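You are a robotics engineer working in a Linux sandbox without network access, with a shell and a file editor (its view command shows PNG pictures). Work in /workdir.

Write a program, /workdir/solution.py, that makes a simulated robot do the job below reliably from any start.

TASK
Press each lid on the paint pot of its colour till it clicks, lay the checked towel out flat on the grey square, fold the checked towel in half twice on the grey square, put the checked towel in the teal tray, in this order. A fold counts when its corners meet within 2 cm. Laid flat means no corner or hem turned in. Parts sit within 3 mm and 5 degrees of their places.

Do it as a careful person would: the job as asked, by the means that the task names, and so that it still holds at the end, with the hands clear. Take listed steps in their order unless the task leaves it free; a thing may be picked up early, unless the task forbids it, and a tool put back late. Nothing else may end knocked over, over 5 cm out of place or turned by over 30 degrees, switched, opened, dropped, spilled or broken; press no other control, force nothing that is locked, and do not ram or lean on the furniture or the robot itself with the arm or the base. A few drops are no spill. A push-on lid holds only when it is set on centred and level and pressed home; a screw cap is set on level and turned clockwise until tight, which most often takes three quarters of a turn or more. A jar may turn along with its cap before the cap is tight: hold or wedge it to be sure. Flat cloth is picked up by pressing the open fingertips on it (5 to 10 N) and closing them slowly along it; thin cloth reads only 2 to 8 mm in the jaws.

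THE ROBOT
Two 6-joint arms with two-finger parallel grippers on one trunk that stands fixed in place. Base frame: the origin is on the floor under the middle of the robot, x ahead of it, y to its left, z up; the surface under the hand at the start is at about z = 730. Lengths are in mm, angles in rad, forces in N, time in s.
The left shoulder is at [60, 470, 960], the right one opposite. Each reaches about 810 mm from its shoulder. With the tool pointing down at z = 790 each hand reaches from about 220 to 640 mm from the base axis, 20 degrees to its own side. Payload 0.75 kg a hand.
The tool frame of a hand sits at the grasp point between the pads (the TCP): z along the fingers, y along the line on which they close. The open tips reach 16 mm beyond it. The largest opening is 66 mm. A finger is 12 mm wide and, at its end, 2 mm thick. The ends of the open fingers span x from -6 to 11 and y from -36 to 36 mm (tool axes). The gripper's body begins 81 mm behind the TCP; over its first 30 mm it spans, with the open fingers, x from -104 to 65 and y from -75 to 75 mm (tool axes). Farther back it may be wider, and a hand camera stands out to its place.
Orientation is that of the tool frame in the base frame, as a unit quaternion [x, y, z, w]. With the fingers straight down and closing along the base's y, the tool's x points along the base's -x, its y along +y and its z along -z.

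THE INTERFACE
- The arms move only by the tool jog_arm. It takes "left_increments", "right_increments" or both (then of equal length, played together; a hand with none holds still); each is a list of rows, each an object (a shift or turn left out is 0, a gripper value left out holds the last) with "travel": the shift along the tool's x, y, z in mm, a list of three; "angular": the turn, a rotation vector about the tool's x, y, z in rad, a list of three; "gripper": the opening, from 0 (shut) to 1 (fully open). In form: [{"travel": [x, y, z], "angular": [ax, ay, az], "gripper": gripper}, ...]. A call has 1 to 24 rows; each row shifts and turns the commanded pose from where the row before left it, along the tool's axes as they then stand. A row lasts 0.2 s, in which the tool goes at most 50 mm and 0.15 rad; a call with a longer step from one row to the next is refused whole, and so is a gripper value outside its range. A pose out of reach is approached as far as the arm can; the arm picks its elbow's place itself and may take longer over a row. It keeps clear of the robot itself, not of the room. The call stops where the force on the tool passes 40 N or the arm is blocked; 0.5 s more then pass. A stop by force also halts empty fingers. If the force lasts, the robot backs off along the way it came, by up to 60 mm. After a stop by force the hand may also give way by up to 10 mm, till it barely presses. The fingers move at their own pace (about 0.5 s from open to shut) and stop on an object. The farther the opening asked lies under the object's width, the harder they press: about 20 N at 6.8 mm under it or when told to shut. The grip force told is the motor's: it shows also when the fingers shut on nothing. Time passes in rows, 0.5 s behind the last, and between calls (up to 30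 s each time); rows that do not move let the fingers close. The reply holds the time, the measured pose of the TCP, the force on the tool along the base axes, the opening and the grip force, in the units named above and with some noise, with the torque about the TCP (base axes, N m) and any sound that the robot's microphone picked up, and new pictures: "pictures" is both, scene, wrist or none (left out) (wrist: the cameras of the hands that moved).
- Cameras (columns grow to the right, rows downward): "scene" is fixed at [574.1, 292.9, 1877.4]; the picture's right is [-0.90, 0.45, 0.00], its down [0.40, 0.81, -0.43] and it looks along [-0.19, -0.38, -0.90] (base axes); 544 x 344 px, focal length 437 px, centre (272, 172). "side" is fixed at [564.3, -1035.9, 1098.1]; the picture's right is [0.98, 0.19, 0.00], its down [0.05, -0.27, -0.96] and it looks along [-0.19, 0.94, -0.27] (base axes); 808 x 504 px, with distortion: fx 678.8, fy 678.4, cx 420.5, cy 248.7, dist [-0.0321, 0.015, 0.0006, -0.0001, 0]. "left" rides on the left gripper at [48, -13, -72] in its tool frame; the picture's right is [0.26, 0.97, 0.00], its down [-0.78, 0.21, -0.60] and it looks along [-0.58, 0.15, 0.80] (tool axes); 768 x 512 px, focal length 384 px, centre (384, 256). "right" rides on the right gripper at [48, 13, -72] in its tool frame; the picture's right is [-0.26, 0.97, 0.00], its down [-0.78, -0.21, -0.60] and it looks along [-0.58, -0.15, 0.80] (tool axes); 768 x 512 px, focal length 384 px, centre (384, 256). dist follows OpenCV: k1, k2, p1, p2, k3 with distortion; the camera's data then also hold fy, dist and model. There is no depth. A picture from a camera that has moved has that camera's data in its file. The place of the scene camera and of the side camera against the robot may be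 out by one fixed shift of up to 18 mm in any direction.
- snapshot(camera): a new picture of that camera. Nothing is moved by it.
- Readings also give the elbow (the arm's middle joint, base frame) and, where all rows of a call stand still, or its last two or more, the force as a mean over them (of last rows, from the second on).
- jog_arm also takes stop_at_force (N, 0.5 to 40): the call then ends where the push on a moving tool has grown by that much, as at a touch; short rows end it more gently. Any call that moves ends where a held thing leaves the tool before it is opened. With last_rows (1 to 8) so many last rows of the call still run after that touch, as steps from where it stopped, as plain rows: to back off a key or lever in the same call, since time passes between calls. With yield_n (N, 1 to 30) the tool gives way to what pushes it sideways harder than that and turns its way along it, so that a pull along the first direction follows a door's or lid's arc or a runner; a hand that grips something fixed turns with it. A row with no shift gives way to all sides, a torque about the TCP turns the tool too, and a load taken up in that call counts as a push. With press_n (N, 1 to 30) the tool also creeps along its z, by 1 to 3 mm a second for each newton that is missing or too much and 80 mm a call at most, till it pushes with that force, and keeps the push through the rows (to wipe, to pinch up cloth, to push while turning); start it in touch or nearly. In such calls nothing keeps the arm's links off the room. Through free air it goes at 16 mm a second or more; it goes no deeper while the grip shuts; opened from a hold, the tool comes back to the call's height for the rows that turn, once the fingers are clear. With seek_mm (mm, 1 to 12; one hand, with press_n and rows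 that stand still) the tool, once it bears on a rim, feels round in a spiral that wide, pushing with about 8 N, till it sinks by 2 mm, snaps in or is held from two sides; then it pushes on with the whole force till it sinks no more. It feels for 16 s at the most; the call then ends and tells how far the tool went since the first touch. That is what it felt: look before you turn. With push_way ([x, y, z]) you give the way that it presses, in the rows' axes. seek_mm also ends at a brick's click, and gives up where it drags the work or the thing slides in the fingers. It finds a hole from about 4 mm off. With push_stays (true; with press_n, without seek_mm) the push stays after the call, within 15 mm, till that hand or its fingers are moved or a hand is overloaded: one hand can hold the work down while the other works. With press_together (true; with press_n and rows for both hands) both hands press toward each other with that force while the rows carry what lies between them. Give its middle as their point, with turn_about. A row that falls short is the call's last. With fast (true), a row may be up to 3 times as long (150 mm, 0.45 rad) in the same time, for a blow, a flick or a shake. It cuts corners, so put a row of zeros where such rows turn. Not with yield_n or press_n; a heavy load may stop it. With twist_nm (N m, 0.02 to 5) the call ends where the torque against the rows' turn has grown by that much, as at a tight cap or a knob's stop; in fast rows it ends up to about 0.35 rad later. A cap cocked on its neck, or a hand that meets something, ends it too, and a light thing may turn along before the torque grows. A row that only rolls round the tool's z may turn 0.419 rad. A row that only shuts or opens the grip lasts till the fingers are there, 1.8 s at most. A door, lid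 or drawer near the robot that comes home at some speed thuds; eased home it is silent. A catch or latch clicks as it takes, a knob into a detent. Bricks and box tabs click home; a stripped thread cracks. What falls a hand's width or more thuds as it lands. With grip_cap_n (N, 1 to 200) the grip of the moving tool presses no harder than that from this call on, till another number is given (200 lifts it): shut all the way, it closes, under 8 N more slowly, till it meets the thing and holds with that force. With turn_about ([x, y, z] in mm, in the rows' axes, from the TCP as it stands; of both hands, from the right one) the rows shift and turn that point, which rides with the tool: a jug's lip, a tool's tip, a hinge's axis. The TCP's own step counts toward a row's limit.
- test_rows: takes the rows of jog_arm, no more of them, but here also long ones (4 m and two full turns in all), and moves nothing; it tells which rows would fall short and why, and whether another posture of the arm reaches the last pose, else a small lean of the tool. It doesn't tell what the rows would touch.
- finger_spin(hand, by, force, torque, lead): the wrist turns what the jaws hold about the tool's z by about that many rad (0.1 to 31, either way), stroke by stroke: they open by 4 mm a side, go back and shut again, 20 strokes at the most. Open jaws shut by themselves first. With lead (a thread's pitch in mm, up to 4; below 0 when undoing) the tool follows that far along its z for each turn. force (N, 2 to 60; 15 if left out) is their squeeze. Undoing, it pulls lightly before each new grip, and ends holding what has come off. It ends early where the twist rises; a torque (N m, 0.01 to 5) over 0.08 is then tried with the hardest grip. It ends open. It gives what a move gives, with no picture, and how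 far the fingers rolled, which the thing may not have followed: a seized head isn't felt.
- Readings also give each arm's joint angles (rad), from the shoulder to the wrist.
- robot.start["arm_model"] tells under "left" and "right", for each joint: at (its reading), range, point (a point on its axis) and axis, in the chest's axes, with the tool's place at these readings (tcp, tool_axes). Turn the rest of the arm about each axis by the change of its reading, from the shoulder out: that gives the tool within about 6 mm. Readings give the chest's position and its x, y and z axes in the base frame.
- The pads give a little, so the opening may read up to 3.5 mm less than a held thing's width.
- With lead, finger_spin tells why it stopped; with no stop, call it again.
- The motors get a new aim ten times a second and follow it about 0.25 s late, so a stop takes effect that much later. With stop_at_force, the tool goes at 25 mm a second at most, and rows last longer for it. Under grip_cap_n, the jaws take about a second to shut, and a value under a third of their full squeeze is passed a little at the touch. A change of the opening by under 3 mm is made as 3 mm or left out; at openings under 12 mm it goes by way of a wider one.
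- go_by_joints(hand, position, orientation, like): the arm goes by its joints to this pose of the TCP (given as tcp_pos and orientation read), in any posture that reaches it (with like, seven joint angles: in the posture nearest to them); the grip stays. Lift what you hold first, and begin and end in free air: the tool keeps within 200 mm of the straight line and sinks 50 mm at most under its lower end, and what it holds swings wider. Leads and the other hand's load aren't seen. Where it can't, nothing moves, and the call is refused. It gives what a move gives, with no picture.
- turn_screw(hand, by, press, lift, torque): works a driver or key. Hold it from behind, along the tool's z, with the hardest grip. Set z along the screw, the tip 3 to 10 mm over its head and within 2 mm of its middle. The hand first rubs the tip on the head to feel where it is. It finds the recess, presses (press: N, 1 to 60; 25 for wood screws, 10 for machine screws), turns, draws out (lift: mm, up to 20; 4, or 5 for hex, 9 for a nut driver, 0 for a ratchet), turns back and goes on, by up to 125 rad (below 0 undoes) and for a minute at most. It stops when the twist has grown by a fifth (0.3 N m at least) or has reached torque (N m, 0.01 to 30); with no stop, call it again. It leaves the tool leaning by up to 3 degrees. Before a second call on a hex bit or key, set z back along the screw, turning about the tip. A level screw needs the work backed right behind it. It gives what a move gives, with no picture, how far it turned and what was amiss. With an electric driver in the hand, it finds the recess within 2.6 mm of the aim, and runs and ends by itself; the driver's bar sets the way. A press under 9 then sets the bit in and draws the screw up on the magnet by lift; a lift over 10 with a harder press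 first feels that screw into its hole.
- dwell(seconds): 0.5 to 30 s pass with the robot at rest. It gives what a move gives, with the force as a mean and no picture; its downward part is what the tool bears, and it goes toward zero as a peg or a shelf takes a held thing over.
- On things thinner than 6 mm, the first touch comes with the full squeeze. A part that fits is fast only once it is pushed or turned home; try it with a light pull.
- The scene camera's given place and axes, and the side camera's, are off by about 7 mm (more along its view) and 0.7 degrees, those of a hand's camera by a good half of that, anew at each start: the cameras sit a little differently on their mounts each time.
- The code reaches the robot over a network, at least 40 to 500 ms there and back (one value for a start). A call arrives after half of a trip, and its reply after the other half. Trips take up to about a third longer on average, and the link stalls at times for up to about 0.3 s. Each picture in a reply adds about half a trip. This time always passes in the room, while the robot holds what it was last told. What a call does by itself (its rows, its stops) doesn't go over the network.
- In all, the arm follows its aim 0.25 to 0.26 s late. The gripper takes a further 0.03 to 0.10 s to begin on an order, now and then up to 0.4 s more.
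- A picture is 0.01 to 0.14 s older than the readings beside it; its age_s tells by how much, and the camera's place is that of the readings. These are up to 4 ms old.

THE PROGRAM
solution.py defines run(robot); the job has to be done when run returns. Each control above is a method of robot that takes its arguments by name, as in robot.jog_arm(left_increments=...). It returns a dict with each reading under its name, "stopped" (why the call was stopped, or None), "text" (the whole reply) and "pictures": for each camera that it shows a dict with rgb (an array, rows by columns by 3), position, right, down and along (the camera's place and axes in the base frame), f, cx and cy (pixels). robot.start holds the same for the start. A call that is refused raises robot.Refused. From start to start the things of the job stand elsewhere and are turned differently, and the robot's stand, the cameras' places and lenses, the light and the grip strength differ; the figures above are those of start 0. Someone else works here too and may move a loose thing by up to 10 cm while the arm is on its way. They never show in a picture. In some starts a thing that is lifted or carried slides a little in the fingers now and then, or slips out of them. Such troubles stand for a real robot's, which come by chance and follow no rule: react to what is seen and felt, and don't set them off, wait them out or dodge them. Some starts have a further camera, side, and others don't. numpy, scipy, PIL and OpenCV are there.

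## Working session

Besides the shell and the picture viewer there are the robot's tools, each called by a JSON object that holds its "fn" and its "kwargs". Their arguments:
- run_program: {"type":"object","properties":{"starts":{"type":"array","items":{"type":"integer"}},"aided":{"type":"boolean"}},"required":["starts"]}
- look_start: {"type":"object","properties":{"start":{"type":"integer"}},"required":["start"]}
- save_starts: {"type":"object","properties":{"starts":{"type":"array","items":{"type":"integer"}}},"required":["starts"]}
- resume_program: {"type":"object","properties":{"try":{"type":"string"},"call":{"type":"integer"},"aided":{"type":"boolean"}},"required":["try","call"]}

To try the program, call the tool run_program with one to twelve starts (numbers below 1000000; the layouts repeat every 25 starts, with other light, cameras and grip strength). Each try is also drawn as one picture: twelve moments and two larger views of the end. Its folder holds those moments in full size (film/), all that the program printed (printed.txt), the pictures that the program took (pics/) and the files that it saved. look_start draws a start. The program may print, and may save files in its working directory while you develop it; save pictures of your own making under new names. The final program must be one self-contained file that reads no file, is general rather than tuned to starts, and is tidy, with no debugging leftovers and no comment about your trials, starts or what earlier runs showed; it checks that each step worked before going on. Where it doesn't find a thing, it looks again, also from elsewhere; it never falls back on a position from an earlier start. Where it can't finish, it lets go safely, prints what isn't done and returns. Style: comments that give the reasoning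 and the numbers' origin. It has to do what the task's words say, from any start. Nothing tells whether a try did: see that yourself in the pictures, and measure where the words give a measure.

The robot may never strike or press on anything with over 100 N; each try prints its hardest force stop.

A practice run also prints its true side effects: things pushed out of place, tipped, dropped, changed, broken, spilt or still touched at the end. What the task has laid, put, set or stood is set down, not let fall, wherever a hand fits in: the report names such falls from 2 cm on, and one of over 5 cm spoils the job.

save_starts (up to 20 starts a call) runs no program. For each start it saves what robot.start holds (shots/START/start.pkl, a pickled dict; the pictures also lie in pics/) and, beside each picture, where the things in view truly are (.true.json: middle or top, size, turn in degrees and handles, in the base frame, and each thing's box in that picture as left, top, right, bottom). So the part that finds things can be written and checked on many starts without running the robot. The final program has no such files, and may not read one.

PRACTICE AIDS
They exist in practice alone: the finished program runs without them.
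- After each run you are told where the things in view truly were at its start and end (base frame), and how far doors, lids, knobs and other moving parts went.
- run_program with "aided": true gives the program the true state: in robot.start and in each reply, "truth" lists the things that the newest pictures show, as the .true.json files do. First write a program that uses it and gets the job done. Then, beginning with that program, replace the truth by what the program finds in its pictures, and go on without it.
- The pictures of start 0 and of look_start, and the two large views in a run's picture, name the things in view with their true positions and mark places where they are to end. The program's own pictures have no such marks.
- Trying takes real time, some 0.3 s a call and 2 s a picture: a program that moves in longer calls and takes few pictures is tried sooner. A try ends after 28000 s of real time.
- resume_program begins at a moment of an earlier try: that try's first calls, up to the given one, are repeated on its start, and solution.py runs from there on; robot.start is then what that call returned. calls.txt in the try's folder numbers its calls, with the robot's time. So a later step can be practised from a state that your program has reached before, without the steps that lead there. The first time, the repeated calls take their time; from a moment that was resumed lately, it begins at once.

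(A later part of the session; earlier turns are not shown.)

{"fn": "run_program", "kwargs": {"starts": [150,151,152,153,155,158,164,167,168,170,173,174], "aided": true}}

```text
start 150: the program ran to its end; ended at 1251 s after 660 calls; force stops 0; side effects: none; picture: runs/083_start150/film.png
truly, at the start (base frame, mm): four-pot paint set middle [411.0, -517.0, 750.0], turned -90.0 degrees; blue paint lid middle [272.0, -402.0, 735.0], turned -98.0 degrees; yellow paint lid middle [424.0, -298.0, 735.0], turned 15.0 degrees; purple paint lid middle [397.0, -446.0, 735.0], turned -85.0 degrees; orange paint lid middle [451.0, -447.0, 735.0], turned 83.0 degrees; checked towel middle [320.0, -221.0, 747.0], its own corners [[232.0, -80.0, 749.0], [248.0, -161.0, 731.0], [428.0, -328.0, 731.0], [377.0, -182.0, 746.0]], 28% lying open; grey square top [430.0, 195.0, 730.0], turned -90.0 degrees; towel tray top [572.0, -260.0, 734.0], turned -90.0 degrees; teal tray middle [572.0, -260.0, 742.0], turned -90.0 degrees
truly, at the end (base frame, mm): four-pot paint set middle [409.0, -519.0, 750.0], turned -90.0 degrees; blue paint lid middle [328.0, -519.0, 769.0], turned -125.0 degrees; yellow paint lid middle [382.0, -519.0, 769.0], turned -19.0 degrees; purple paint lid middle [436.0, -519.0, 769.0], turned -96.0 degrees; orange paint lid middle [490.0, -519.0, 769.0], turned 72.0 degrees; checked towel middle [451.0, 116.0, 737.0], its own corners [[429.0, 300.0, 757.0], [392.0, 268.0, 753.0], [452.0, -100.0, 745.0], [356.0, -40.0, 731.0]], 43% lying open; grey square top [430.0, 195.0, 730.0], turned -90.0 degrees; towel tray top [572.0, -260.0, 734.0], turned -90.0 degrees; yellow t-shirt middle [397.0, 599.0, 782.0], its own corners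 (two of the hem, then the upper outer ends) [[494.0, 630.0, 779.0], [491.0, 565.0, 785.0], [425.0, 543.0, 780.0], [419.0, 655.0, 780.0]], the middle of its top edge [496.0, 600.0, 777.0], 27% lying open; folded yellow t-shirt middle [415.0, 593.0, 760.0], turned -89.0 degrees; folded yellow t-shirt middle [410.0, 597.0, 740.0], turned -91.0 degrees; teal tray middle [572.0, -260.0, 742.0], turned -90.0 degrees
truly, parts that move: second window handle turns from 0 (shut) to 90 (open) degrees: 0 at the start, 0 to 0 on the way, 0 at the end
Stopped, since time cap. Not done: lay the towel flat; fold it in half; fold it again; put it in the tray.
t 1251.0

start 151: the program ran to its end; ended at 1236 s after 674 calls; force stops 0; side effects: none; picture: runs/083_start151/film.png
truly, at the start (base frame, mm): four-pot paint set middle [391.0, -479.0, 750.0], turned -90.0 degrees; blue paint lid middle [469.0, -233.0, 735.0], turned 13.0 degrees; yellow paint lid middle [595.0, -445.0, 735.0], turned 146.0 degrees; purple paint lid middle [307.0, -345.0, 735.0], turned -155.0 degrees; orange paint lid middle [468.0, -413.0, 735.0], turned -115.0 degrees; checked towel middle [331.0, -221.0, 753.0], its own corners [[260.0, -90.0, 731.0], [276.0, -141.0, 735.0], [400.0, -334.0, 735.0], [346.0, -191.0, 767.0]], 23% lying open; grey square top [480.0, 195.0, 730.0], turned -90.0 degrees; towel tray top [622.0, -260.0, 734.0], turned -90.0 degrees
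truly, at the end (base frame, mm): four-pot paint set middle [389.0, -479.0, 750.0], turned -89.0 degrees; blue paint lid middle [308.0, -480.0, 769.0], turned 73.0 degrees; yellow paint lid middle [362.0, -479.0, 769.0], turned -158.0 degrees; purple paint lid middle [416.0, -479.0, 769.0], turned 164.0 degrees; orange paint lid middle [470.0, -478.0, 769.0], turned -154.0 degrees; checked towel middle [437.0, 162.0, 732.0], its own corners [[348.0, -53.0, 732.0], [604.0, 15.0, 746.0], [510.0, 385.0, 731.0], [252.0, 305.0, 732.0]], 95% lying open; grey square top [480.0, 195.0, 730.0], turned -90.0 degrees; towel tray top [622.0, -260.0, 734.0], turned -90.0 degrees; yellow t-shirt middle [447.0, 599.0, 782.0], its own corners (two of the hem, then the upper outer ends) [[544.0, 630.0, 779.0], [541.0, 565.0, 785.0], [475.0, 543.0, 780.0], [469.0, 655.0, 780.0]], the middle of its top edge [546.0, 600.0, 777.0], 27% lying open; folded yellow t-shirt middle [465.0, 593.0, 760.0], turned -89.0 degrees; folded yellow t-shirt middle [460.0, 597.0, 740.0], turned -91.0 degrees; teal tray middle [622.0, -260.0, 742.0], turned -90.0 degrees
Stopped, since time cap. Not done: lay the towel flat; fold it in half; fold it again; put it in the tray.
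t 1235.5

start 152: the program ran to its end; ended at 1224 s after 731 calls; force stops 1, the hardest at 41 N; side effects: none; picture: runs/083_start152/film.png
truly, at the start (base frame, mm): four-pot paint set middle [375.0, -524.0, 750.0], turned -86.0 degrees; blue paint lid middle [330.0, -379.0, 735.0], turned -172.0 degrees; yellow paint lid middle [613.0, -474.0, 735.0], turned -150.0 degrees; purple paint lid middle [273.0, -433.0, 735.0], turned 169.0 degrees; orange paint lid middle [446.0, -455.0, 735.0], turned 79.0 degrees; checked towel middle [399.0, -216.0, 749.0], its own corners [[352.0, -98.0, 731.0], [325.0, -181.0, 731.0], [498.0, -315.0, 735.0], [427.0, -222.0, 786.0]], 24% lying open; grey square top [480.0, 195.0, 730.0], turned -90.0 degrees; towel tray top [588.0, -212.0, 734.0], turned -77.0 degrees; teal tray middle [588.0, -212.0, 742.0], turned -77.0 degrees
truly, at the end (base frame, mm): four-pot paint set middle [383.0, -526.0, 750.0], turned -87.0 degrees; blue paint lid middle [302.0, -530.0, 769.0], turned 155.0 degrees; yellow paint lid middle [356.0, -527.0, 769.0], turned -45.0 degrees; purple paint lid middle [410.0, -524.0, 769.0], turned 139.0 degrees; orange paint lid middle [464.0, -521.0, 769.0], turned 98.0 degrees; checked towel middle [332.0, 274.0, 737.0], its own corners [[275.0, 453.0, 742.0], [351.0, 392.0, 731.0], [303.0, 81.0, 731.0], [305.0, 75.0, 731.0]], 43% lying open; grey square top [480.0, 195.0, 730.0], turned -90.0 degrees; towel tray top [589.0, -212.0, 734.0], turned -77.0 degrees; yellow t-shirt middle [447.0, 599.0, 782.0], its own corners (two of the hem, then the upper outer ends) [[544.0, 630.0, 779.0], [541.0, 566.0, 785.0], [475.0, 544.0, 780.0], [468.0, 655.0, 780.0]], the middle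 of its top edge [546.0, 600.0, 777.0], 27% lying open; folded yellow t-shirt middle [465.0, 593.0, 760.0], turned -89.0 degrees; folded yellow t-shirt middle [460.0, 597.0, 740.0], turned -91.0 degrees; teal tray middle [589.0, -212.0, 742.0], turned -77.0 degrees
truly, parts that move: second window handle turns from 0 (shut) to 90 (open) degrees: 0 at the start, 0 to 0 on the way, 0 at the end
Stopped, since time cap. Not done: lay the towel flat; fold it in half; fold it again; put it in the tray.
t 1223.8

start 153: the program ran to its end; ended at 1247 s after 662 calls; force stops 0; side effects: none; picture: runs/083_start153/film.png
truly, at the start (base frame, mm): four-pot paint set middle [448.0, -371.0, 750.0], turned -88.0 degrees; blue paint lid middle [410.0, -449.0, 735.0], turned -44.0 degrees; yellow paint lid middle [282.0, -402.0, 735.0], turned 35.0 degrees; purple paint lid middle [263.0, -271.0, 735.0], turned -177.0 degrees; orange paint lid middle [469.0, -273.0, 735.0], turned -80.0 degrees; checked towel middle [346.0, -118.0, 747.0], its own corners [[270.0, 24.0, 749.0], [266.0, -66.0, 731.0], [480.0, -183.0, 731.0], [465.0, -134.0, 733.0]], 24% lying open; grey square top [480.0, 295.0, 730.0], turned -90.0 degrees; towel tray top [622.0, -160.0, 734.0], turned -90.0 degrees; teal tray middle [622.0, -160.0, 742.0], turned -90.0 degrees
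truly, at the end (base frame, mm): four-pot paint set middle [464.0, -369.0, 750.0], turned -88.0 degrees; blue paint lid middle [383.0, -372.0, 769.0], turned -89.0 degrees; yellow paint lid middle [437.0, -370.0, 769.0], turned 32.0 degrees; purple paint lid middle [491.0, -368.0, 769.0], turned -164.0 degrees; orange paint lid middle [545.0, -366.0, 769.0], turned -94.0 degrees; checked towel middle [312.0, 315.0, 739.0], its own corners [[332.0, 130.0, 731.0], [332.0, 334.0, 731.0], [337.0, 464.0, 732.0], [280.0, 226.0, 731.0]], 37% lying open; grey square top [480.0, 295.0, 730.0], turned -90.0 degrees; towel tray top [622.0, -160.0, 734.0], turned -90.0 degrees; yellow t-shirt middle [447.0, 699.0, 782.0], its own corners (two of the hem, then the upper outer ends) [[544.0, 730.0, 779.0], [541.0, 666.0, 785.0], [475.0, 644.0, 780.0], [468.0, 755.0, 780.0]], the middle of its top edge [546.0, 700.0, 777.0], 27% lying open; folded yellow t-shirt middle [465.0, 693.0, 760.0], turned -89.0 degrees; folded yellow t-shirt middle [460.0, 697.0, 740.0], turned -91.0 degrees; teal tray middle [622.0, -160.0, 742.0], turned -90.0 degrees
truly, parts that move: second window handle turns from 0 (shut) to 90 (open) degrees: 0 at the start, 0 to 0 on the way, 0 at the end
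Stopped, since time cap. Not done: lay the towel flat; fold it in half; fold it again; put it in the tray.
t 1246.3

start 155: the program ran to its end; ended at 1130 s after 642 calls; force stops 0; side effects: none; picture: runs/083_start155/film.png
truly, at the start (base frame, mm): four-pot paint set middle [348.0, -509.0, 750.0], turned -90.0 degrees; blue paint lid middle [296.0, -439.0, 735.0], turned 49.0 degrees; yellow paint lid middle [639.0, -464.0, 735.0], turned -133.0 degrees; purple paint lid middle [258.0, -296.0, 735.0], turned -173.0 degrees; orange paint lid middle [450.0, -329.0, 735.0], turned -91.0 degrees; checked towel middle [313.0, -244.0, 750.0], its own corners [[232.0, -110.0, 737.0], [254.0, -179.0, 731.0], [419.0, -340.0, 731.0], [367.0, -208.0, 773.0]], 24% lying open; grey square top [480.0, 195.0, 730.0], turned -90.0 degrees; towel tray top [622.0, -260.0, 734.0], turned -90.0 degrees; teal tray middle [622.0, -260.0, 742.0], turned -90.0 degrees
truly, at the end (base frame, mm): four-pot paint set middle [342.0, -509.0, 750.0], turned -90.0 degrees; blue paint lid middle [261.0, -509.0, 769.0], turned 31.0 degrees; yellow paint lid middle [315.0, -509.0, 769.0], turned 8.0 degrees; purple paint lid middle [369.0, -509.0, 769.0], turned 155.0 degrees; orange paint lid middle [423.0, -509.0, 769.0], turned -117.0 degrees; checked towel middle [634.0, -245.0, 738.0], its own corners [[683.0, -337.0, 752.0], [671.0, -326.0, 740.0], [693.0, -342.0, 739.0], [696.0, -334.0, 735.0]], 26% lying open; grey square top [480.0, 195.0, 730.0], turned -90.0 degrees; towel tray top [622.0, -260.0, 734.0], turned -90.0 degrees; yellow t-shirt middle [447.0, 599.0, 782.0], its own corners (two of the hem, then the upper outer ends) [[544.0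, 630.0, 779.0], [541.0, 565.0, 785.0], [475.0, 543.0, 780.0], [469.0, 655.0, 780.0]], the middle of its top edge [546.0, 600.0, 777.0], 27% lying open; folded yellow t-shirt middle [465.0, 593.0, 760.0], turned -89.0 degrees; folded yellow t-shirt middle [460.0, 597.0, 740.0], turned -91.0 degrees; teal tray middle [622.0, -260.0, 742.0], turned -90.0 degrees
truly, parts that move: second window handle turns from 0 (shut) to 90 (open) degrees: 0 at the start, 0 to 0 on the way, 0 at the end
Done: the lids are on, and the towel lies folded in the tray.
t 1129.9

start 158: the program ran to its end; ended at 885 s after 421 calls; force stops 0; side effects: none; picture: runs/083_start158/film.png
truly, at the start (base frame, mm): four-pot paint set middle [544.0, -447.0, 750.0], turned -88.0 degrees; blue paint lid middle [339.0, -495.0, 735.0], turned 86.0 degrees; yellow paint lid middle [502.0, -310.0, 735.0], turned 79.0 degrees; purple paint lid middle [357.0, -427.0, 735.0], turned -39.0 degrees; orange paint lid middle [508.0, -376.0, 735.0], turned 50.0 degrees; checked towel middle [386.0, -189.0, 748.0], its own corners [[302.0, -46.0, 733.0], [334.0, -117.0, 731.0], [462.0, -287.0, 731.0], [511.0, -155.0, 735.0]], 31% lying open; grey square top [530.0, 245.0, 730.0], turned -90.0 degrees; towel tray top [669.0, -220.0, 734.0], turned -91.0 degrees
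truly, at the end (base frame, mm): four-pot paint set middle [560.0, -447.0, 750.0], turned -88.0 degrees; blue paint lid middle [479.0, -450.0, 769.0], turned 84.0 degrees; yellow paint lid middle [533.0, -448.0, 769.0], turned 122.0 degrees; purple paint lid middle [587.0, -446.0, 769.0], turned -45.0 degrees; orange paint lid middle [641.0, -444.0, 769.0], turned -155.0 degrees; checked towel middle [675.0, -194.0, 738.0], its own corners [[724.0, -291.0, 747.0], [729.0, -295.0, 736.0], [737.0, -288.0, 738.0], [727.0, -284.0, 735.0]], 26% lying open; grey square top [530.0, 245.0, 730.0], turned -90.0 degrees; towel tray top [669.0, -220.0, 734.0], turned -91.0 degrees; yellow t-shirt middle [497.0, 649.0, 782.0], its own corners (two of the hem, then the upper outer ends) [[594.0, 680.0, 779.0], [591.0, 616.0, 785.0], [525.0, 594.0, 780.0], [518.0, 705.0, 780.0]], the middle of its top edge [596.0, 650.0, 777.0], 27% lying open; folded yellow t-shirt middle [515.0, 643.0, 760.0], turned -89.0 degrees; folded yellow t-shirt middle [510.0, 647.0, 740.0], turned -91.0 degrees; teal tray middle [669.0, -220.0, 742.0], turned -91.0 degrees
truly, parts that move: second window handle turns from 0 (shut) to 90 (open) degrees: 0 at the start, 0 to 0 on the way, 0 at the end
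Done: the lids are on, and the towel lies folded in the tray.
t 884.5

start 164: the program ran to its end; ended at 1003 s after 466 calls; force stops 0; side effects: none; picture: runs/083_start164/film.png
truly, at the start (base frame, mm): four-pot paint set middle [410.0, -523.0, 750.0], turned -87.0 degrees; blue paint lid middle [469.0, -427.0, 735.0], turned 21.0 degrees; yellow paint lid middle [355.0, -430.0, 735.0], turned -168.0 degrees; purple paint lid middle [290.0, -451.0, 735.0], turned -146.0 degrees; orange paint lid middle [585.0, -454.0, 735.0], turned 126.0 degrees; checked towel middle [315.0, -229.0, 753.0], its own corners [[273.0, -120.0, 731.0], [234.0, -178.0, 734.0], [425.0, -334.0, 735.0], [308.0, -216.0, 749.0]], 20% lying open; grey square top [480.0, 195.0, 730.0], turned -90.0 degrees; towel tray top [587.0, -218.0, 734.0], turned -95.0 degrees; teal tray middle [587.0, -218.0, 742.0], turned -95.0 degrees
truly, at the end (base frame, mm): four-pot paint set middle [416.0, -525.0, 750.0], turned -87.0 degrees; blue paint lid middle [335.0, -529.0, 769.0], turned 2.0 degrees; yellow paint lid middle [389.0, -526.0, 769.0], turned 175.0 degrees; purple paint lid middle [443.0, -523.0, 769.0], turned -158.0 degrees; orange paint lid middle [497.0, -520.0, 769.0], turned 72.0 degrees; checked towel middle [611.0, -196.0, 740.0], its own corners [[648.0, -297.0, 739.0], [656.0, -301.0, 740.0], [653.0, -303.0, 742.0], [658.0, -296.0, 747.0]], 26% lying open; grey square top [480.0, 195.0, 730.0], turned -90.0 degrees; towel tray top [588.0, -218.0, 734.0], turned -95.0 degrees; yellow t-shirt middle [447.0, 599.0, 782.0], its own corners (two of the hem, then the upper outer ends) [[544.0, 630.0, 779.0], [541.0, 565.0, 785.0], [475.0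, 543.0, 780.0], [469.0, 655.0, 780.0]], the middle of its top edge [546.0, 600.0, 777.0], 27% lying open; folded yellow t-shirt middle [465.0, 593.0, 760.0], turned -89.0 degrees; folded yellow t-shirt middle [460.0, 597.0, 740.0], turned -91.0 degrees; teal tray middle [588.0, -218.0, 742.0], turned -95.0 degrees
truly, parts that move: second window handle turns from 0 (shut) to 90 (open) degrees: 0 at the start, 0 to 0 on the way, 0 at the end
Done: the lids are on, and the towel lies folded in the tray.
t 1001.9

start 167: the program ran to its end; ended at 1264 s after 667 calls; force stops 0; side effects: none; picture: runs/083_start167/film.png
truly, at the start (base frame, mm): four-pot paint set middle [442.0, -465.0, 750.0], turned -89.0 degrees; blue paint lid middle [400.0, -359.0, 735.0], turned -155.0 degrees; yellow paint lid middle [497.0, -361.0, 735.0], turned -157.0 degrees; purple paint lid middle [627.0, -438.0, 735.0], turned -14.0 degrees; orange paint lid middle [515.0, -291.0, 735.0], turned 179.0 degrees; checked towel middle [466.0, -189.0, 752.0], its own corners [[375.0, -65.0, 742.0], [398.0, -132.0, 731.0], [563.0, -302.0, 757.0], [577.0, -128.0, 746.0]], 29% lying open; grey square top [530.0, 245.0, 730.0], turned -90.0 degrees; towel tray top [667.0, -243.0, 734.0], turned -89.0 degrees
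truly, at the end (base frame, mm): four-pot paint set middle [442.0, -466.0, 750.0], turned -90.0 degrees; blue paint lid middle [361.0, -466.0, 769.0], turned -173.0 degrees; yellow paint lid middle [415.0, -466.0, 769.0], turned -171.0 degrees; purple paint lid middle [469.0, -466.0, 769.0], turned -16.0 degrees; orange paint lid middle [523.0, -465.0, 769.0], turned 148.0 degrees; checked towel middle [479.0, 190.0, 734.0], its own corners [[525.0, -51.0, 742.0], [348.0, 110.0, 740.0], [553.0, 418.0, 746.0], [397.0, 253.0, 731.0]], 54% lying open; grey square top [530.0, 245.0, 730.0], turned -90.0 degrees; towel tray top [667.0, -243.0, 734.0], turned -89.0 degrees; yellow t-shirt middle [497.0, 649.0, 782.0], its own corners (two of the hem, then the upper outer ends) [[594.0, 680.0, 779.0], [591.0, 616.0, 785.0], [525.0, 594.0, 780.0], [518.0, 705.0, 780.0]], the middle of its top edge [596.0, 650.0, 777.0], 27% lying open; folded yellow t-shirt middle [515.0, 643.0, 760.0], turned -89.0 degrees; folded yellow t-shirt middle [510.0, 647.0, 740.0], turned -91.0 degrees; teal tray middle [667.0, -243.0, 742.0], turned -89.0 degrees
truly, parts that move: second window handle turns from 0 (shut) to 90 (open) degrees: 0 at the start, 0 to 0 on the way, 0 at the end
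Stopped, since time cap. Not done: lay the towel flat; fold it in half; fold it again; put it in the tray.
t 1263.8

start 168: the program ran to its end; ended at 947 s after 488 calls; force stops 0; side effects: none; picture: runs/083_start168/film.png
truly, at the start (base frame, mm): four-pot paint set middle [379.0, -505.0, 750.0], turned -96.0 degrees; blue paint lid middle [456.0, -363.0, 735.0], turned -21.0 degrees; yellow paint lid middle [461.0, -423.0, 735.0], turned -173.0 degrees; purple paint lid middle [330.0, -405.0, 735.0], turned -42.0 degrees; orange paint lid middle [408.0, -425.0, 735.0], turned -177.0 degrees; checked towel middle [329.0, -237.0, 750.0], its own corners [[226.0, -124.0, 733.0], [254.0, -184.0, 731.0], [413.0, -356.0, 731.0], [371.0, -209.0, 777.0]], 26% lying open; grey square top [480.0, 195.0, 730.0], turned -90.0 degrees; towel tray top [622.0, -260.0, 734.0], turned -90.0 degrees; teal tray middle [622.0, -260.0, 742.0], turned -90.0 degrees
truly, at the end (base frame, mm): four-pot paint set middle [379.0, -506.0, 750.0], turned -95.0 degrees; blue paint lid middle [298.0, -498.0, 769.0], turned 2.0 degrees; yellow paint lid middle [352.0, -503.0, 769.0], turned 175.0 degrees; purple paint lid middle [406.0, -509.0, 769.0], turned -62.0 degrees; orange paint lid middle [460.0, -514.0, 769.0], turned 168.0 degrees; checked towel middle [626.0, -244.0, 741.0], its own corners [[662.0, -351.0, 735.0], [673.0, -346.0, 743.0], [663.0, -344.0, 735.0], [674.0, -345.0, 735.0]], 25% lying open; grey square top [480.0, 195.0, 730.0], turned -90.0 degrees; towel tray top [622.0, -260.0, 734.0], turned -90.0 degrees; yellow t-shirt middle [447.0, 599.0, 782.0], its own corners (two of the hem, then the upper outer ends) [[544.0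, 630.0, 779.0], [541.0, 565.0, 785.0], [475.0, 543.0, 780.0], [469.0, 655.0, 780.0]], the middle of its top edge [546.0, 600.0, 777.0], 27% lying open; folded yellow t-shirt middle [465.0, 593.0, 760.0], turned -89.0 degrees; folded yellow t-shirt middle [460.0, 597.0, 740.0], turned -91.0 degrees; teal tray middle [622.0, -260.0, 742.0], turned -90.0 degrees
Done: the lids are on, and the towel lies folded in the tray.
t 946.7

start 170: the program ran to its end; ended at 1320 s after 752 calls; force stops 0; side effects: none; picture: runs/083_start170/film.png
truly, at the start (base frame, mm): four-pot paint set middle [344.0, -529.0, 750.0], turned -92.0 degrees; blue paint lid middle [323.0, -421.0, 735.0], turned 157.0 degrees; yellow paint lid middle [525.0, -416.0, 735.0], turned -175.0 degrees; purple paint lid middle [261.0, -418.0, 735.0], turned 81.0 degrees; orange paint lid middle [427.0, -409.0, 735.0], turned 167.0 degrees; checked towel middle [379.0, -225.0, 753.0], its own corners [[292.0, -93.0, 731.0], [324.0, -134.0, 731.0], [444.0, -326.0, 731.0], [394.0, -238.0, 768.0]], 26% lying open; grey square top [480.0, 195.0, 730.0], turned -90.0 degrees; towel tray top [567.0, -189.0, 734.0], turned -86.0 degrees; teal tray middle [567.0, -189.0, 742.0], turned -86.0 degrees
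truly, at the end (base frame, mm): four-pot paint set middle [335.0, -525.0, 750.0], turned -91.0 degrees; blue paint lid middle [254.0, -524.0, 769.0], turned 133.0 degrees; yellow paint lid middle [308.0, -525.0, 769.0], turned 166.0 degrees; purple paint lid middle [362.0, -526.0, 769.0], turned 57.0 degrees; orange paint lid middle [416.0, -527.0, 769.0], turned 149.0 degrees; checked towel middle [365.0, 163.0, 735.0], its own corners [[400.0, 9.0, 731.0], [446.0, -12.0, 731.0], [495.0, 348.0, 737.0], [239.0, 317.0, 754.0]], 72% lying open; grey square top [480.0, 195.0, 730.0], turned -90.0 degrees; towel tray top [579.0, -212.0, 734.0], turned -85.0 degrees; yellow t-shirt middle [447.0, 599.0, 782.0], its own corners (two of the hem, then the upper outer ends) [[544.0, 630.0, 779.0], [541.0, 566.0, 785.0], [475.0, 544.0, 780.0], [468.0, 655.0, 780.0]], the middle of its top edge [546.0, 600.0, 777.0], 27% lying open; folded yellow t-shirt middle [465.0, 593.0, 760.0], turned -89.0 degrees; folded yellow t-shirt middle [460.0, 597.0, 740.0], turned -91.0 degrees; teal tray middle [579.0, -212.0, 742.0], turned -85.0 degrees
truly, parts that move: second window handle turns from 0 (shut) to 90 (open) degrees: 0 at the start, 0 to 0 on the way, 0 at the end
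Stopped, since time cap. Not done: lay the towel flat; fold it in half; fold it again; put it in the tray.
t 1319.4

start 173: the program ran to its end; ended at 1216 s after 745 calls; force stops 0; side effects: none; picture: runs/083_start173/film.png
truly, at the start (base frame, mm): four-pot paint set middle [387.0, -367.0, 750.0], turned -105.0 degrees; blue paint lid middle [331.0, -265.0, 735.0], turned -172.0 degrees; yellow paint lid middle [540.0, -304.0, 735.0], turned 102.0 degrees; purple paint lid middle [342.0, -174.0, 735.0], turned 37.0 degrees; orange paint lid middle [596.0, -364.0, 735.0], turned 131.0 degrees; checked towel middle [367.0, -84.0, 749.0], its own corners [[272.0, 28.0, 731.0], [284.0, -21.0, 731.0], [474.0, -173.0, 731.0], [376.0, -51.0, 770.0]], 24% lying open; grey square top [530.0, 345.0, 730.0], turned -90.0 degrees; towel tray top [624.0, -70.0, 734.0], turned -79.0 degrees; teal tray middle [624.0, -70.0, 742.0], turned -79.0 degrees
truly, at the end (base frame, mm): four-pot paint set middle [380.0, -368.0, 750.0], turned -105.0 degrees; blue paint lid middle [302.0, -347.0, 769.0], turned 178.0 degrees; yellow paint lid middle [354.0, -361.0, 769.0], turned 102.0 degrees; purple paint lid middle [406.0, -375.0, 769.0], turned 7.0 degrees; orange paint lid middle [458.0, -389.0, 769.0], turned 132.0 degrees; checked towel middle [613.0, -43.0, 743.0], its own corners [[681.0, -128.0, 736.0], [671.0, -124.0, 739.0], [671.0, -128.0, 758.0], [675.0, -117.0, 762.0]], 22% lying open; grey square top [530.0, 345.0, 730.0], turned -90.0 degrees; towel tray top [624.0, -70.0, 734.0], turned -79.0 degrees; yellow t-shirt middle [497.0, 749.0, 782.0], its own corners (two of the hem, then the upper outer ends) [[594.0, 780.0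, 779.0], [591.0, 715.0, 785.0], [525.0, 693.0, 780.0], [519.0, 805.0, 780.0]], the middle of its top edge [596.0, 750.0, 777.0], 27% lying open; folded yellow t-shirt middle [515.0, 743.0, 760.0], turned -89.0 degrees; folded yellow t-shirt middle [510.0, 747.0, 740.0], turned -91.0 degrees; teal tray middle [624.0, -70.0, 742.0], turned -79.0 degrees
truly, parts that move: second window handle turns from 0 (shut) to 90 (open) degrees: 0 at the start, 0 to 0 on the way, 0 at the end
Stopped, since time cap. Not done: lay the towel flat; fold it in half; fold it again; put it in the tray.
t 1216.1

start 174: the program ran to its end; ended at 1226 s after 673 calls; force stops 0; side effects: none; picture: runs/083_start174/film.png
truly, at the start (base frame, mm): four-pot paint set middle [503.0, -464.0, 750.0], turned -87.0 degrees; blue paint lid middle [405.0, -380.0, 735.0], turned 53.0 degrees; yellow paint lid middle [680.0, -406.0, 735.0], turned 15.0 degrees; purple paint lid middle [300.0, -290.0, 735.0], turned -74.0 degrees; orange paint lid middle [266.0, -386.0, 735.0], turned 135.0 degrees; checked towel middle [311.0, -143.0, 748.0], its own corners [[212.0, -44.0, 731.0], [255.0, -104.0, 731.0], [420.0, -222.0, 731.0], [313.0, -104.0, 741.0]], 22% lying open; grey square top [480.0, 245.0, 730.0], turned -90.0 degrees; towel tray top [569.0, -151.0, 734.0], turned -90.0 degrees; teal tray middle [569.0, -151.0, 742.0], turned -90.0 degrees
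truly, at the end (base frame, mm): four-pot paint set middle [506.0, -465.0, 750.0], turned -87.0 degrees; blue paint lid middle [425.0, -469.0, 769.0], turned 38.0 degrees; yellow paint lid middle [479.0, -466.0, 769.0], turned -142.0 degrees; purple paint lid middle [533.0, -464.0, 769.0], turned -110.0 degrees; orange paint lid middle [587.0, -461.0, 769.0], turned 68.0 degrees; checked towel middle [424.0, 224.0, 732.0], its own corners [[345.0, 444.0, 731.0], [600.0, 373.0, 746.0], [490.0, 2.0, 739.0], [240.0, 86.0, 746.0]], 96% lying open; grey square top [480.0, 245.0, 730.0], turned -90.0 degrees; towel tray top [569.0, -151.0, 734.0], turned -90.0 degrees; yellow t-shirt middle [447.0, 649.0, 782.0], its own corners (two of the hem, then the upper outer ends) [[544.0, 680.0, 779.0], [541.0, 616.0, 785.0], [475.0, 594.0, 780.0], [468.0, 705.0, 780.0]], the middle of its top edge [546.0, 650.0, 777.0], 27% lying open; folded yellow t-shirt middle [465.0, 643.0, 760.0], turned -89.0 degrees; folded yellow t-shirt middle [460.0, 647.0, 740.0], turned -91.0 degrees; teal tray middle [569.0, -151.0, 742.0], turned -90.0 degrees
truly, parts that move: second window handle turns from 0 (shut) to 90 (open) degrees: 0 at the start, 0 to 0 on the way, 0 at the end
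Stopped, since time cap. Not done: lay the towel flat; fold it in half; fold it again; put it in the tray.
t 1226.0
```

```bash
cd /workdir && cat seq.py && python3 seq.py 083
```

```text
import sys,glob,re
# compact story of each start of a run
for d in sorted(glob.glob(f'/workdir/runs/{sys.argv[1]}_start*')):
    if len(sys.argv)>2 and d.split('start')[1] not in sys.argv[2].split(','): continue
    out=[]; t=0; n=0
    for l in open(d+'/log.txt'):
        m=re.search(r't=(\d+)/',l)
        if m: t=m.group(1)
        w=l.split()
        if not w: continue
        if w[0]=='OUTLINE': n=w[1]
        if w[0]=='HEMS': out.append(f'\n  t{t} #{n} a{w[1]} h{w[2]}:')
        if w[0]=='TIP': out.append(('C' if 'Corner' in l else 'T')+('h' if 'hem' in l else ''))
        if w[0]=='PINCH': out.append(f'{w[1][0].upper()}{w[-2]}')
        if w[0]=='TAUT': out.append('taut'+w[1])
        if w[0]=='EARS': out.append('EARS')
        if w[0]=='EAR': out.append(f'#{n}'+l[4:].strip().replace('True','1').replace('False','0').replace("'Corner'",'C').replace("'Tip'",'T').replace(', ',','))
        if w[0]=='LAY': out.append('LAY'+('near' if w[1]=='True' else 'far')+' b%s f%s'%(w[-3],w[-1]))
        if w[0]=='PULL': out.append('PULL %.0f/%.0f'%(float(w[-3]),float(w[-1])))
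        if w[0] in('DRAG','NEAR','UNFINISHED','ALLDONE','SWEEP','FLIP','WEDGED','BODY','LIDS'): out.append(l.strip()[:60])
        if w[0]=='HALFWAY': out.append(f'\n  t{t} #{n} FOLD')
        if w[0]=='PAIRS': out.append(l[6:].strip().replace(', ',','))
        if 'STOP' in l and 'left the tool' not in l and 'touch' not in l and 'the tool cha' not in l: out.append('[STOP %s]'%l.split('STOP')[1].strip()[:25])
        if ' TOWEL ' in l and w[2] in('step0',): out.append('->'+l.split(']]')[1].split()[0])
    print(d.split('/')[-1],' '.join(out))
083_start150 T L7.2 LIDS DONE 
  t281 #136 a0.01 h0: ->0.31 
  t292 #144 a0.01 h0: ->0.31 
  t310 #153 a0.28 h0: T L2.5 ->0.35 
  t350 #173 a0.36 h0: C L5.3 T R1.9 taut367 EARS ->0.69 
  t434 #218 a0.72 h1: Ch L2.7 Ch R2.5 taut356 LAYnear b15 f30 ->0.89 
  t510 #261 a0.89 h2: PULL 30/6 ->0.85 
  t545 #281 a0.86 h2: PULL 35/12 ->0.98 
  t580 #301 a0.98 h1: Ch L2.7 Ch R2.5 taut353 LAYfar b15 f30 ->0.99 
  t668 #347 FOLD L2.5 R2.9 step1 [17,11,398,392,402,387] L2.9 step2 [26,9,29,8,27,17] step2 [17,9,25,7,19,16] step2 [17,9,26,7,21,16] 
  t803 #427 a0.26 h0: C L2.7 ->0.2 
  t853 #452 a0.21 h0: T L6.3 ->0.16 
  t903 #477 a0.17 h0: T L4.9 ->0.22 
  t951 #502 a0.23 h0: ->0.22 
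  t961 #507 a0.23 h0: ->0.22 
  t971 #512 a0.23 h0: T L5.3 ->0.21 
  t1010 #532 a0.21 h0: T L2.3 C R3.2 taut359 EARS ->0.5 
  t1096 #577 a0.52 h0: C L2.5 ->0.3 
  t1143 #602 a0.28 h0: T L4.0 T R0.0 T R3.6 taut321 EARS ->0.43 UNFINISHED time cap ALLDONE 1251.0 step3 [49,114,348,372,400,310]
083_start151 LIDS DONE 
  t330 #165 a0.27 h0: T L3.4 ->0.33 
  t368 #187 a0.32 h0: T L3.1 T R2.7 taut437 EARS #2291 [(331,C,1)] [(215,1)] Ch L2.4 taut329 LAYnear bE f0 BODY 327.0 [144.7 252.1] 213.809119569062 ->0.95 
  t513 #272 a0.95 h2: PULL 26/0 ->0.99 
  t552 #294 FOLD L2.3 R2.4 step1 [16,4,396,389,398,387] L3.7 step2 [8,7,15,8,13,8] R4.5 step3 [6,20,22,9,9,18] 
  t703 #381 a0.23 h0: C R4.9 [STOP the arm was blocked (hand] ->0.26 
  t745 #402 a0.25 h0: T R6.6 ->0.17 
  t791 #423 a0.16 h0: T L6.2 ->0.17 
  t830 #445 a0.16 h0: T L5.0 ->0.15 
  t878 #470 a0.16 h0: T L9.6 ->0.16 
  t927 #496 a0.16 h0: T L6.0 ->0.16 
  t972 #521 a0.15 h0: T L6.1 ->0.17 
  t1018 #546 a0.2 h0: T L3.7 C R8.2 taut344 EARS ->0.42 
  t1102 #592 a0.43 h1: Th L4.0 Th L3.5 Th R1.8 taut318 LAYnear bE f0 BODY 267.0 [135.7 227.4] 208.58438786896195 ->0.95 
  t1198 #651 a0.96 h1: DRAG ->0.95 UNFINISHED time cap ALLDONE 1235.5 step3 [265,270,370,382,467,456]
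083_start152 LIDS DONE 
  t211 #117 a0.26 h0: T L4.9 ->0.42 
  t244 #137 a0.44 h0: C L2.3 C R2.3 taut448 EARS #1781 [(344,C,1)] [(217,0)] Ch L2.3 taut343 LAYnear bE f0 BODY 307.0 [139.6 267.9] 224.99759929794334 ->0.94 
  t379 #222 a0.95 h2: PULL 24/1 ->1.0 
  t423 #247 FOLD L2.2 R2.2 step1 [15,7,396,395,400,391] L2.5 step2 [15,32,32,12,16,24] step2 [13,22,22,11,12,16] step2 [13,19,19,11,13,13] step2 [14,19,20,11,14,15] WEDGED 13.0 R4.5 step3 [13,18,24,10,19,18] 
  t632 #381 a0.24 h0: T R0.0 T R2.2 ->0.2 
  t683 #410 a0.2 h0: T L7.0 ->0.38 
  t728 #435 a0.38 h0: T L3.2 T R3.4 taut387 EARS ->0.53 
  t819 #484 a0.52 h0: C L0.0 C L2.3 C R2.3 taut395 EARS #5341 [(297,C,0)] [(214,0)] Ch L2.2 taut290 LAYnear bE f0 BODY 283.0 [141.1 232.3] 198.47937746740064 ->0.95 
  t969 #576 a0.96 h2: PULL 16/12 ->0.97 
  t1011 #601 a0.98 h2: SWEEP left [26.6 -0.2] 10.880364811385881 ->0.97 
  t1040 #618 a0.98 h2: PULL 13/-5 ->1.0 
  t1085 #644 FOLD L2.2 R2.2 step1 [10,5,396,392,392,396] [STOP the force on the tool pas] WEDGED 9.5 L2.0 step2 [11,153,25,179,176,29] 
  t1179 #701 a0.3 h0: T L2.2 ->0.43 UNFINISHED time cap ALLDONE 1223.8 step3 [98,6,379,314,373,320]
083_start153 LIDS DONE 
  t222 #113 a0.23 h0: C L3.8 ->0.37 
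  t269 #138 a0.37 h0: T L3.6 T R2.0 taut403 EARS #1781 [(333,C,1)] [(208,0)] Ch L2.4 taut329 LAYnear b15 f30 ->0.93 
  t416 #214 a0.94 h2: DRAG ->0.96 
  t446 #229 a0.97 h2: Ch L2.4 Ch R2.2 taut338 LAYnear b15 f30 ->0.87 
  t525 #271 a0.88 h1: DRAG ->0.97 
  t550 #286 a0.95 h2: DRAG ->0.97 
  t583 #303 a0.97 h2: Ch L2.4 Ch R2.2 taut351 LAYnear b15 f30 ->0.84 
  t663 #346 a0.84 h1: NEAR ->0.84 
  t684 #359 a0.85 h2: PULL 46/8 ->0.81 
  t722 #379 a0.81 h2: PULL 40/18 ->0.89 
  t758 #399 a0.89 h1: NEAR ->0.97 
  t782 #412 a0.98 h1: Ch L2.6 Ch R2.8 taut339 LAYfar b15 f0 ->0.93 
  t862 #454 a0.95 h2: DRAG ->0.98 
  t894 #469 a0.99 h2: SWEEP left [307.   39.8] 16.73697743809728 ->0.98 
  t930 #487 a0.99 h2: SWEEP left [308.5  38.4] 11.171027010452958 ->0.98 
  t967 #505 FOLD L2.6 R2.2 step1 [7,5,396,395,400,391] L3.4 step2 [7,16,21,28,22,27] step2 [8,23,27,24,19,32] step2 [8,25,27,23,18,32] step2 [8,20,24,23,18,29] 
  t1139 #605 a0.25 h0: C L2.2 ->0.31 
  t1191 #632 a0.31 h0: T L2.2 ->0.37 UNFINISHED time cap ALLDONE 1246.3 step3 [204,244,109,130,334,119]
083_start155 LIDS DONE 
  t235 #123 a0.25 h0: T L5.3 ->0.32 
  t276 #145 a0.31 h0: T L4.0 C R3.0 taut394 EARS ->0.57 
  t365 #194 a0.59 h0: C L2.3 ->0.31 
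  t392 #211 a0.3 h0: C L2.6 C R2.6 taut439 EARS #2521 [(341,T,0)] [(222,1)] ->0.56 
  t477 #261 a0.56 h0: C L0.0 C L2.6 ->0.27 
  t534 #292 a0.28 h0: T L4.3 T R4.3 ->0.35 
  t594 #325 a0.33 h0: T L4.0 T R4.0 taut372 EARS ->0.49 
  t678 #371 a0.52 h0: C L2.3 T R2.3 taut411 EARS #4121 [(330,C,1)] [(189,0)] Ch L4.0 Th L3.3 taut301 LAYnear bE f0 BODY 184.0 [125.  253.2] 200.11824283161795 ->0.92 
  t830 #462 a0.92 h1: PULL 31/23 ->0.93 
  t863 #482 a0.94 h1: DRAG ->0.95 
  t890 #497 a0.96 h1: SWEEP left [13.2 42.1] 16.368575667036634 ->0.94 
  t912 #512 a0.95 h1: SWEEP left [18.2 45.3] 12.476532040539514 ->0.93 
  t932 #525 a0.95 h1: PULL 24/10 ->0.98 
  t974 #549 FOLD L2.3 R2.3 step1 [21,5,394,389,397,386] L3.0 step2 [19,4,19,24,16,24] R4.6 step3 [20,9,21,27,17,26] ALLDONE 1129.9 step3 [20,9,21,27,17,26]
083_start158 LIDS DONE 
  t237 #110 a0.3 h0: T L4.8 ->0.33 
  t282 #132 a0.3 h0: T L2.2 C R2.4 taut393 EARS ->0.6 
  t385 #181 a0.61 h0: C L0.0 C L2.4 C R2.1 taut433 EARS #2301 [(347,C,1)] [(215,0)] Ch L2.4 taut329 LAYnear bE f0 BODY 310.0 [141.9 248. ] 214.2217535024758 ->0.97 
  t579 #273 a0.98 h2: DRAG ->0.97 
  t618 #290 a0.98 h2: PULL 15/-3 ->0.99 
  t676 #313 FOLD L2.5 R2.2 step1 [12,9,394,390,390,394] L3.1 step2 [18,9,20,5,15,6] R4.8 step3 [12,11,14,10,16,11] ALLDONE 884.5 step3 [12,11,14,10,16,11]
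083_start164 LIDS DONE 
  t216 #101 a0.2 h0: T L5.1 ->0.33 
  t265 #123 a0.31 h0: T L3.6 C R2.9 taut394 EARS ->0.53 
  t371 #172 a0.53 h1: Ch L2.4 Th R4.6 Th R3.6 taut288 LAYnear bE f0 BODY 230.0 [130.9 244. ] 201.63187641922968 ->0.83 
  t493 #226 a0.82 h2: PULL 87/24 ->0.96 
  t535 #246 a0.94 h1: Ch L2.4 Ch R2.6 taut350 LAYfar b15 f30 ->0.98 
  t637 #291 a0.98 h1: Ch L2.4 Ch R2.4 taut343 LAYnear bE f0 BODY 322.0 [138.9 237.3] 229.01968967445464 ->0.98 
  t753 #344 a0.98 h2: PULL 10/4 ->0.99 
  t813 #369 FOLD L2.2 R2.4 step1 [3,3,394,394,397,391] L4.9 step2 [3,10,12,7,5,11] R4.9 step3 [9,9,12,4,8,8] ALLDONE 1001.9 step3 [9,9,12,4,8,8]
083_start167 T L10.0 LIDS DONE 
  t289 #143 a0.27 h0: T L1.6 C R0.0 C R2.8 taut429 EARS #1911 [(332,C,0)] [] Ch L2.2 taut319 LAYnear bE f0 BODY 270.0 [138.1 237.4] 208.75917720181738 ->0.85 
  t460 #231 a0.87 h0: C L2.6 T R2.4 taut410 EARS #2711 [(339,C,1)] [] Ch R2.2 taut324 LAYnear bE f0 BODY 351.0 [142.9 209.5] 211.25799669959895 ->0.98 
  t615 #313 a0.99 h2: DRAG ->1.0 
  t644 #328 a1.01 h2: SWEEP left [25.8 35.1] 9.074879805678156 ->0.98 
  t671 #343 a0.99 h2: SWEEP left [319.5 412.8] 23.25957603968741 ->0.98 
  t699 #358 FOLD L2.2 R2.0 step1 [6,21,394,397,403,388] L3.2 step2 [7,37,9,30,35,13] step2 [7,36,7,31,33,14] step2 [7,35,10,28,30,17] step2 [6,35,15,25,25,20] step2 [6,34,15,24,25,21] 
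  t883 #467 a0.27 h0: C L0.0 C L3.2 ->0.2 
  t952 #502 a0.2 h0: C L2.8 ->0.31 
  t1003 #529 a0.3 h0: C L0.0 C L2.0 T R2.2 taut343 EARS ->0.64 
  t1114 #584 a0.66 h0: C L2.4 ->0.49 
  t1161 #609 a0.52 h0: C L2.8 C R2.4 taut421 EARS #6491 [(342,T,0)] [(219,0)] ->0.54 UNFINISHED time cap ALLDONE 1263.8 step3 [239,227,330,370,469,151]
083_start168 LIDS DONE 
  t328 #160 a0.3 h0: T L2.7 ->0.44 
  t375 #182 a0.42 h0: T L3.1 C R2.5 taut407 EARS #2231 [(316,C,0)] [] Ch R2.5 taut309 LAYnear bE f0 BODY 0.0  203.89430631055998 ->0.27 
  t524 #259 a0.24 h0: C L2.5 T R2.3 taut401 EARS #3001 [(324,C,1)] [(220,0)] Ch R2.3 taut324 LAYnear bE f0 BODY 366.0 [148.2 231.9] 211.7262870012802 ->0.97 
  t684 #343 a0.98 h2: DRAG ->0.98 
  t713 #358 FOLD L2.3 R2.3 step1 [6,3,392,395,395,392] L2.5 step2 [18,2,9,25,10,22] step2 [10,2,11,19,11,17] step2 [11,3,10,17,9,15] R7.1 step3 [18,9,15,13,10,11] step3 [14,11,13,12,7,8] ALLDONE 946.7 step3 [14,11,13,12,7,8]
083_start170 LIDS DONE 
  t164 #95 a0.3 h0: T L5.9 ->0.49 
  t201 #117 a0.5 h0: C L2.8 C R2.6 taut448 EARS #1601 [(314,T,0)] [(222,0)] ->0.58 
  t298 #171 a0.57 h0: C L2.3 ->0.3 
  t342 #196 a0.29 h0: C L2.5 T R2.8 taut361 EARS ->0.64 
  t430 #244 a0.64 h1: Ch L2.4 Th R2.8 taut341 LAYnear bE f0 BODY 252.0 [132.6 255.2] 252.15138987527135 ->0.96 
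  t510 #293 a0.98 h1: SWEEP left [298.9 413. ] 11.378012512138534 ->0.96 
  t530 #306 a0.97 h2: PULL 16/15 ->0.97 
  t565 #326 a0.99 h2: SWEEP right [274.2  27.3] 11.282639986659147 ->0.97 
  t597 #343 a0.98 h2: PULL 12/-2 ->1.0 
  t640 #366 FOLD L2.3 R2.3 step1 [21,2,397,383,398,382] L5.0 step2 [21,1,22,4,21,3] WEDGED 12.9 WEDGED 12.7 R4.2 step3 [18,19,28,7,23,18] step3 [10,18,19,3,11,20] step3 [10,18,20,3,12,20] 
  t837 #483 a0.24 h0: C R3.9 ->0.21 
  t877 #502 a0.21 h0: T L4.8 ->0.19 
  t914 #522 a0.21 h0: T L3.4 ->0.17 
  t962 #548 a0.19 h0: T L5.7 ->0.17 
  t1009 #573 a0.17 h0: T L4.0 ->0.24 
  t1059 #599 a0.25 h0: T L3.7 ->0.33 
  t1106 #623 a0.33 h0: T L2.2 T R2.5 taut353 EARS ->0.49 
  t1193 #672 a0.5 h0: C L2.6 T R1.8 taut426 EARS #7131 [(331,T,0)] [] Th L2.1 taut350 LAYnear b15 f30 ->0.72 UNFINISHED time cap ALLDONE 1319.4 step3 [50,258,348,363,352,389]
083_start173 LIDS DONE 
  t175 #103 a0.22 h0: T L8.1 ->0.33 
  t223 #130 a0.33 h0: C L4.1 C R3.0 taut440 EARS #1741 [(347,C,1)] [] Ch R2.4 taut343 LAYnear bE f0 BODY 353.0 [135.5 139.5] 152.8204024268943 ->0.98 
  t377 #218 a1.0 h2: DRAG ->1.0 
  t406 #235 a1.0 h2: SWEEP right [304.1  19. ] 10.298440581531212 ->0.95 
  t429 #248 a0.96 h1: Ch L2.4 Ch R2.4 taut342 LAYnear bE f0 BODY 352.0 [135.4 152.2] 153.26610530585006 ->0.93 
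  t513 #299 a0.94 h1: PULL 35/8 ->1.0 
  t582 #337 FOLD L2.4 R2.2 step1 [7,6,395,394,399,390] L6.5 step2 [3,10,18,13,13,16] R4.6 step3 [11,12,28,19,24,24] 
  t749 #439 a0.21 h0: ->0.22 
  t760 #447 a0.21 h0: ->0.22 
  t773 #455 a0.21 h0: ->0.22 
  t785 #463 a0.21 h0: ->0.22 
  t798 #471 a0.21 h0: ->0.22 
  t812 #481 a0.21 h0: ->0.22 
  t825 #489 a0.21 h0: ->0.22 
  t837 #497 a0.21 h0: ->0.22 
  t850 #505 a0.21 h0: ->0.22 
  t862 #513 a0.21 h0: ->0.22 
  t874 #521 a0.21 h0: ->0.22 
  t887 #529 a0.21 h0: ->0.22 
  t900 #537 a0.21 h0: ->0.22 
  t912 #545 a0.21 h0: ->0.22 
  t924 #553 a0.21 h0: ->0.22 
  t937 #561 a0.21 h0: ->0.22 
  t949 #569 a0.21 h0: ->0.22 
  t962 #577 a0.21 h0: ->0.22 
  t974 #585 a0.21 h0: ->0.22 
  t986 #593 a0.21 h0: ->0.22 
  t999 #601 a0.21 h0: ->0.22 
  t1011 #609 a0.21 h0: ->0.22 
  t1023 #617 a0.21 h0: ->0.22 
  t1036 #625 a0.21 h0: ->0.22 
  t1048 #633 a0.21 h0: ->0.22 
  t1060 #641 a0.21 h0: ->0.22 
  t1073 #649 a0.21 h0: ->0.22 
  t1085 #657 a0.22 h0: ->0.22 
  t1100 #667 a0.21 h0: ->0.22 
  t1112 #675 a0.21 h0: ->0.22 
  t1125 #683 a0.21 h0: ->0.22 
  t1137 #691 a0.21 h0: ->0.22 
  t1150 #699 a0.21 h0: ->0.22 
  t1162 #707 a0.21 h0: ->0.22 
  t1175 #715 a0.21 h0: ->0.22 
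  t1187 #723 a0.21 h0: ->0.22 
  t1200 #731 a0.21 h0: ->0.22 UNFINISHED time cap ALLDONE 1216.1 step3 [11,12,28,19,24,24]
083_start174 LIDS DONE 
  t213 #118 a0.22 h0: T L6.8 ->0.34 
  t253 #140 a0.33 h0: C L4.0 C R0.0 C R2.3 taut354 EARS ->0.48 
  t360 #198 a0.49 h0: C L2.5 C R2.7 taut447 EARS #2391 [(310,C,0)] [(223,1)] C L2.5 #2550 [(332,T,0)] [] ->0.3 
  t473 #268 a0.28 h0: T L3.4 ->0.54 
  t514 #290 a0.54 h0: C L2.5 ->0.35 
  t562 #317 a0.35 h0: C L2.5 T R10.1 ->0.41 
  t624 #352 a0.39 h0: C L2.3 C R2.3 taut401 EARS #3901 [(333,C,0)] [(212,1)] ->0.56 
  t714 #401 a0.57 h0: C L2.5 C R2.3 taut323 EARS ->0.73 
  t804 #449 a0.72 h0: C L2.3 T R12.5 ->0.48 
  t866 #482 a0.49 h1: Th L9.3 Th L3.6 Ch R2.3 taut319 LAYnear bE f0 BODY 0.0  232.86935544546438 ->0.18 
  t983 #535 a0.18 h0: T L5.5 ->0.24 
  t1019 #555 a0.25 h0: C L3.2 T R2.3 taut407 EARS #5971 [(324,C,0)] [] Ch L2.5 taut316 LAYnear bE f0 BODY 261.0 [137.5 259.8] 231.42391631082808 ->0.95 
  t1162 #639 a0.96 h1: DRAG ->0.96 
  t1191 #654 a0.97 h2: SWEEP left [  3.4 110.5] 14.934089837481034 ->0.96 UNFINISHED time cap ALLDONE 1226.0 step3 [265,263,373,387,465,460]
```

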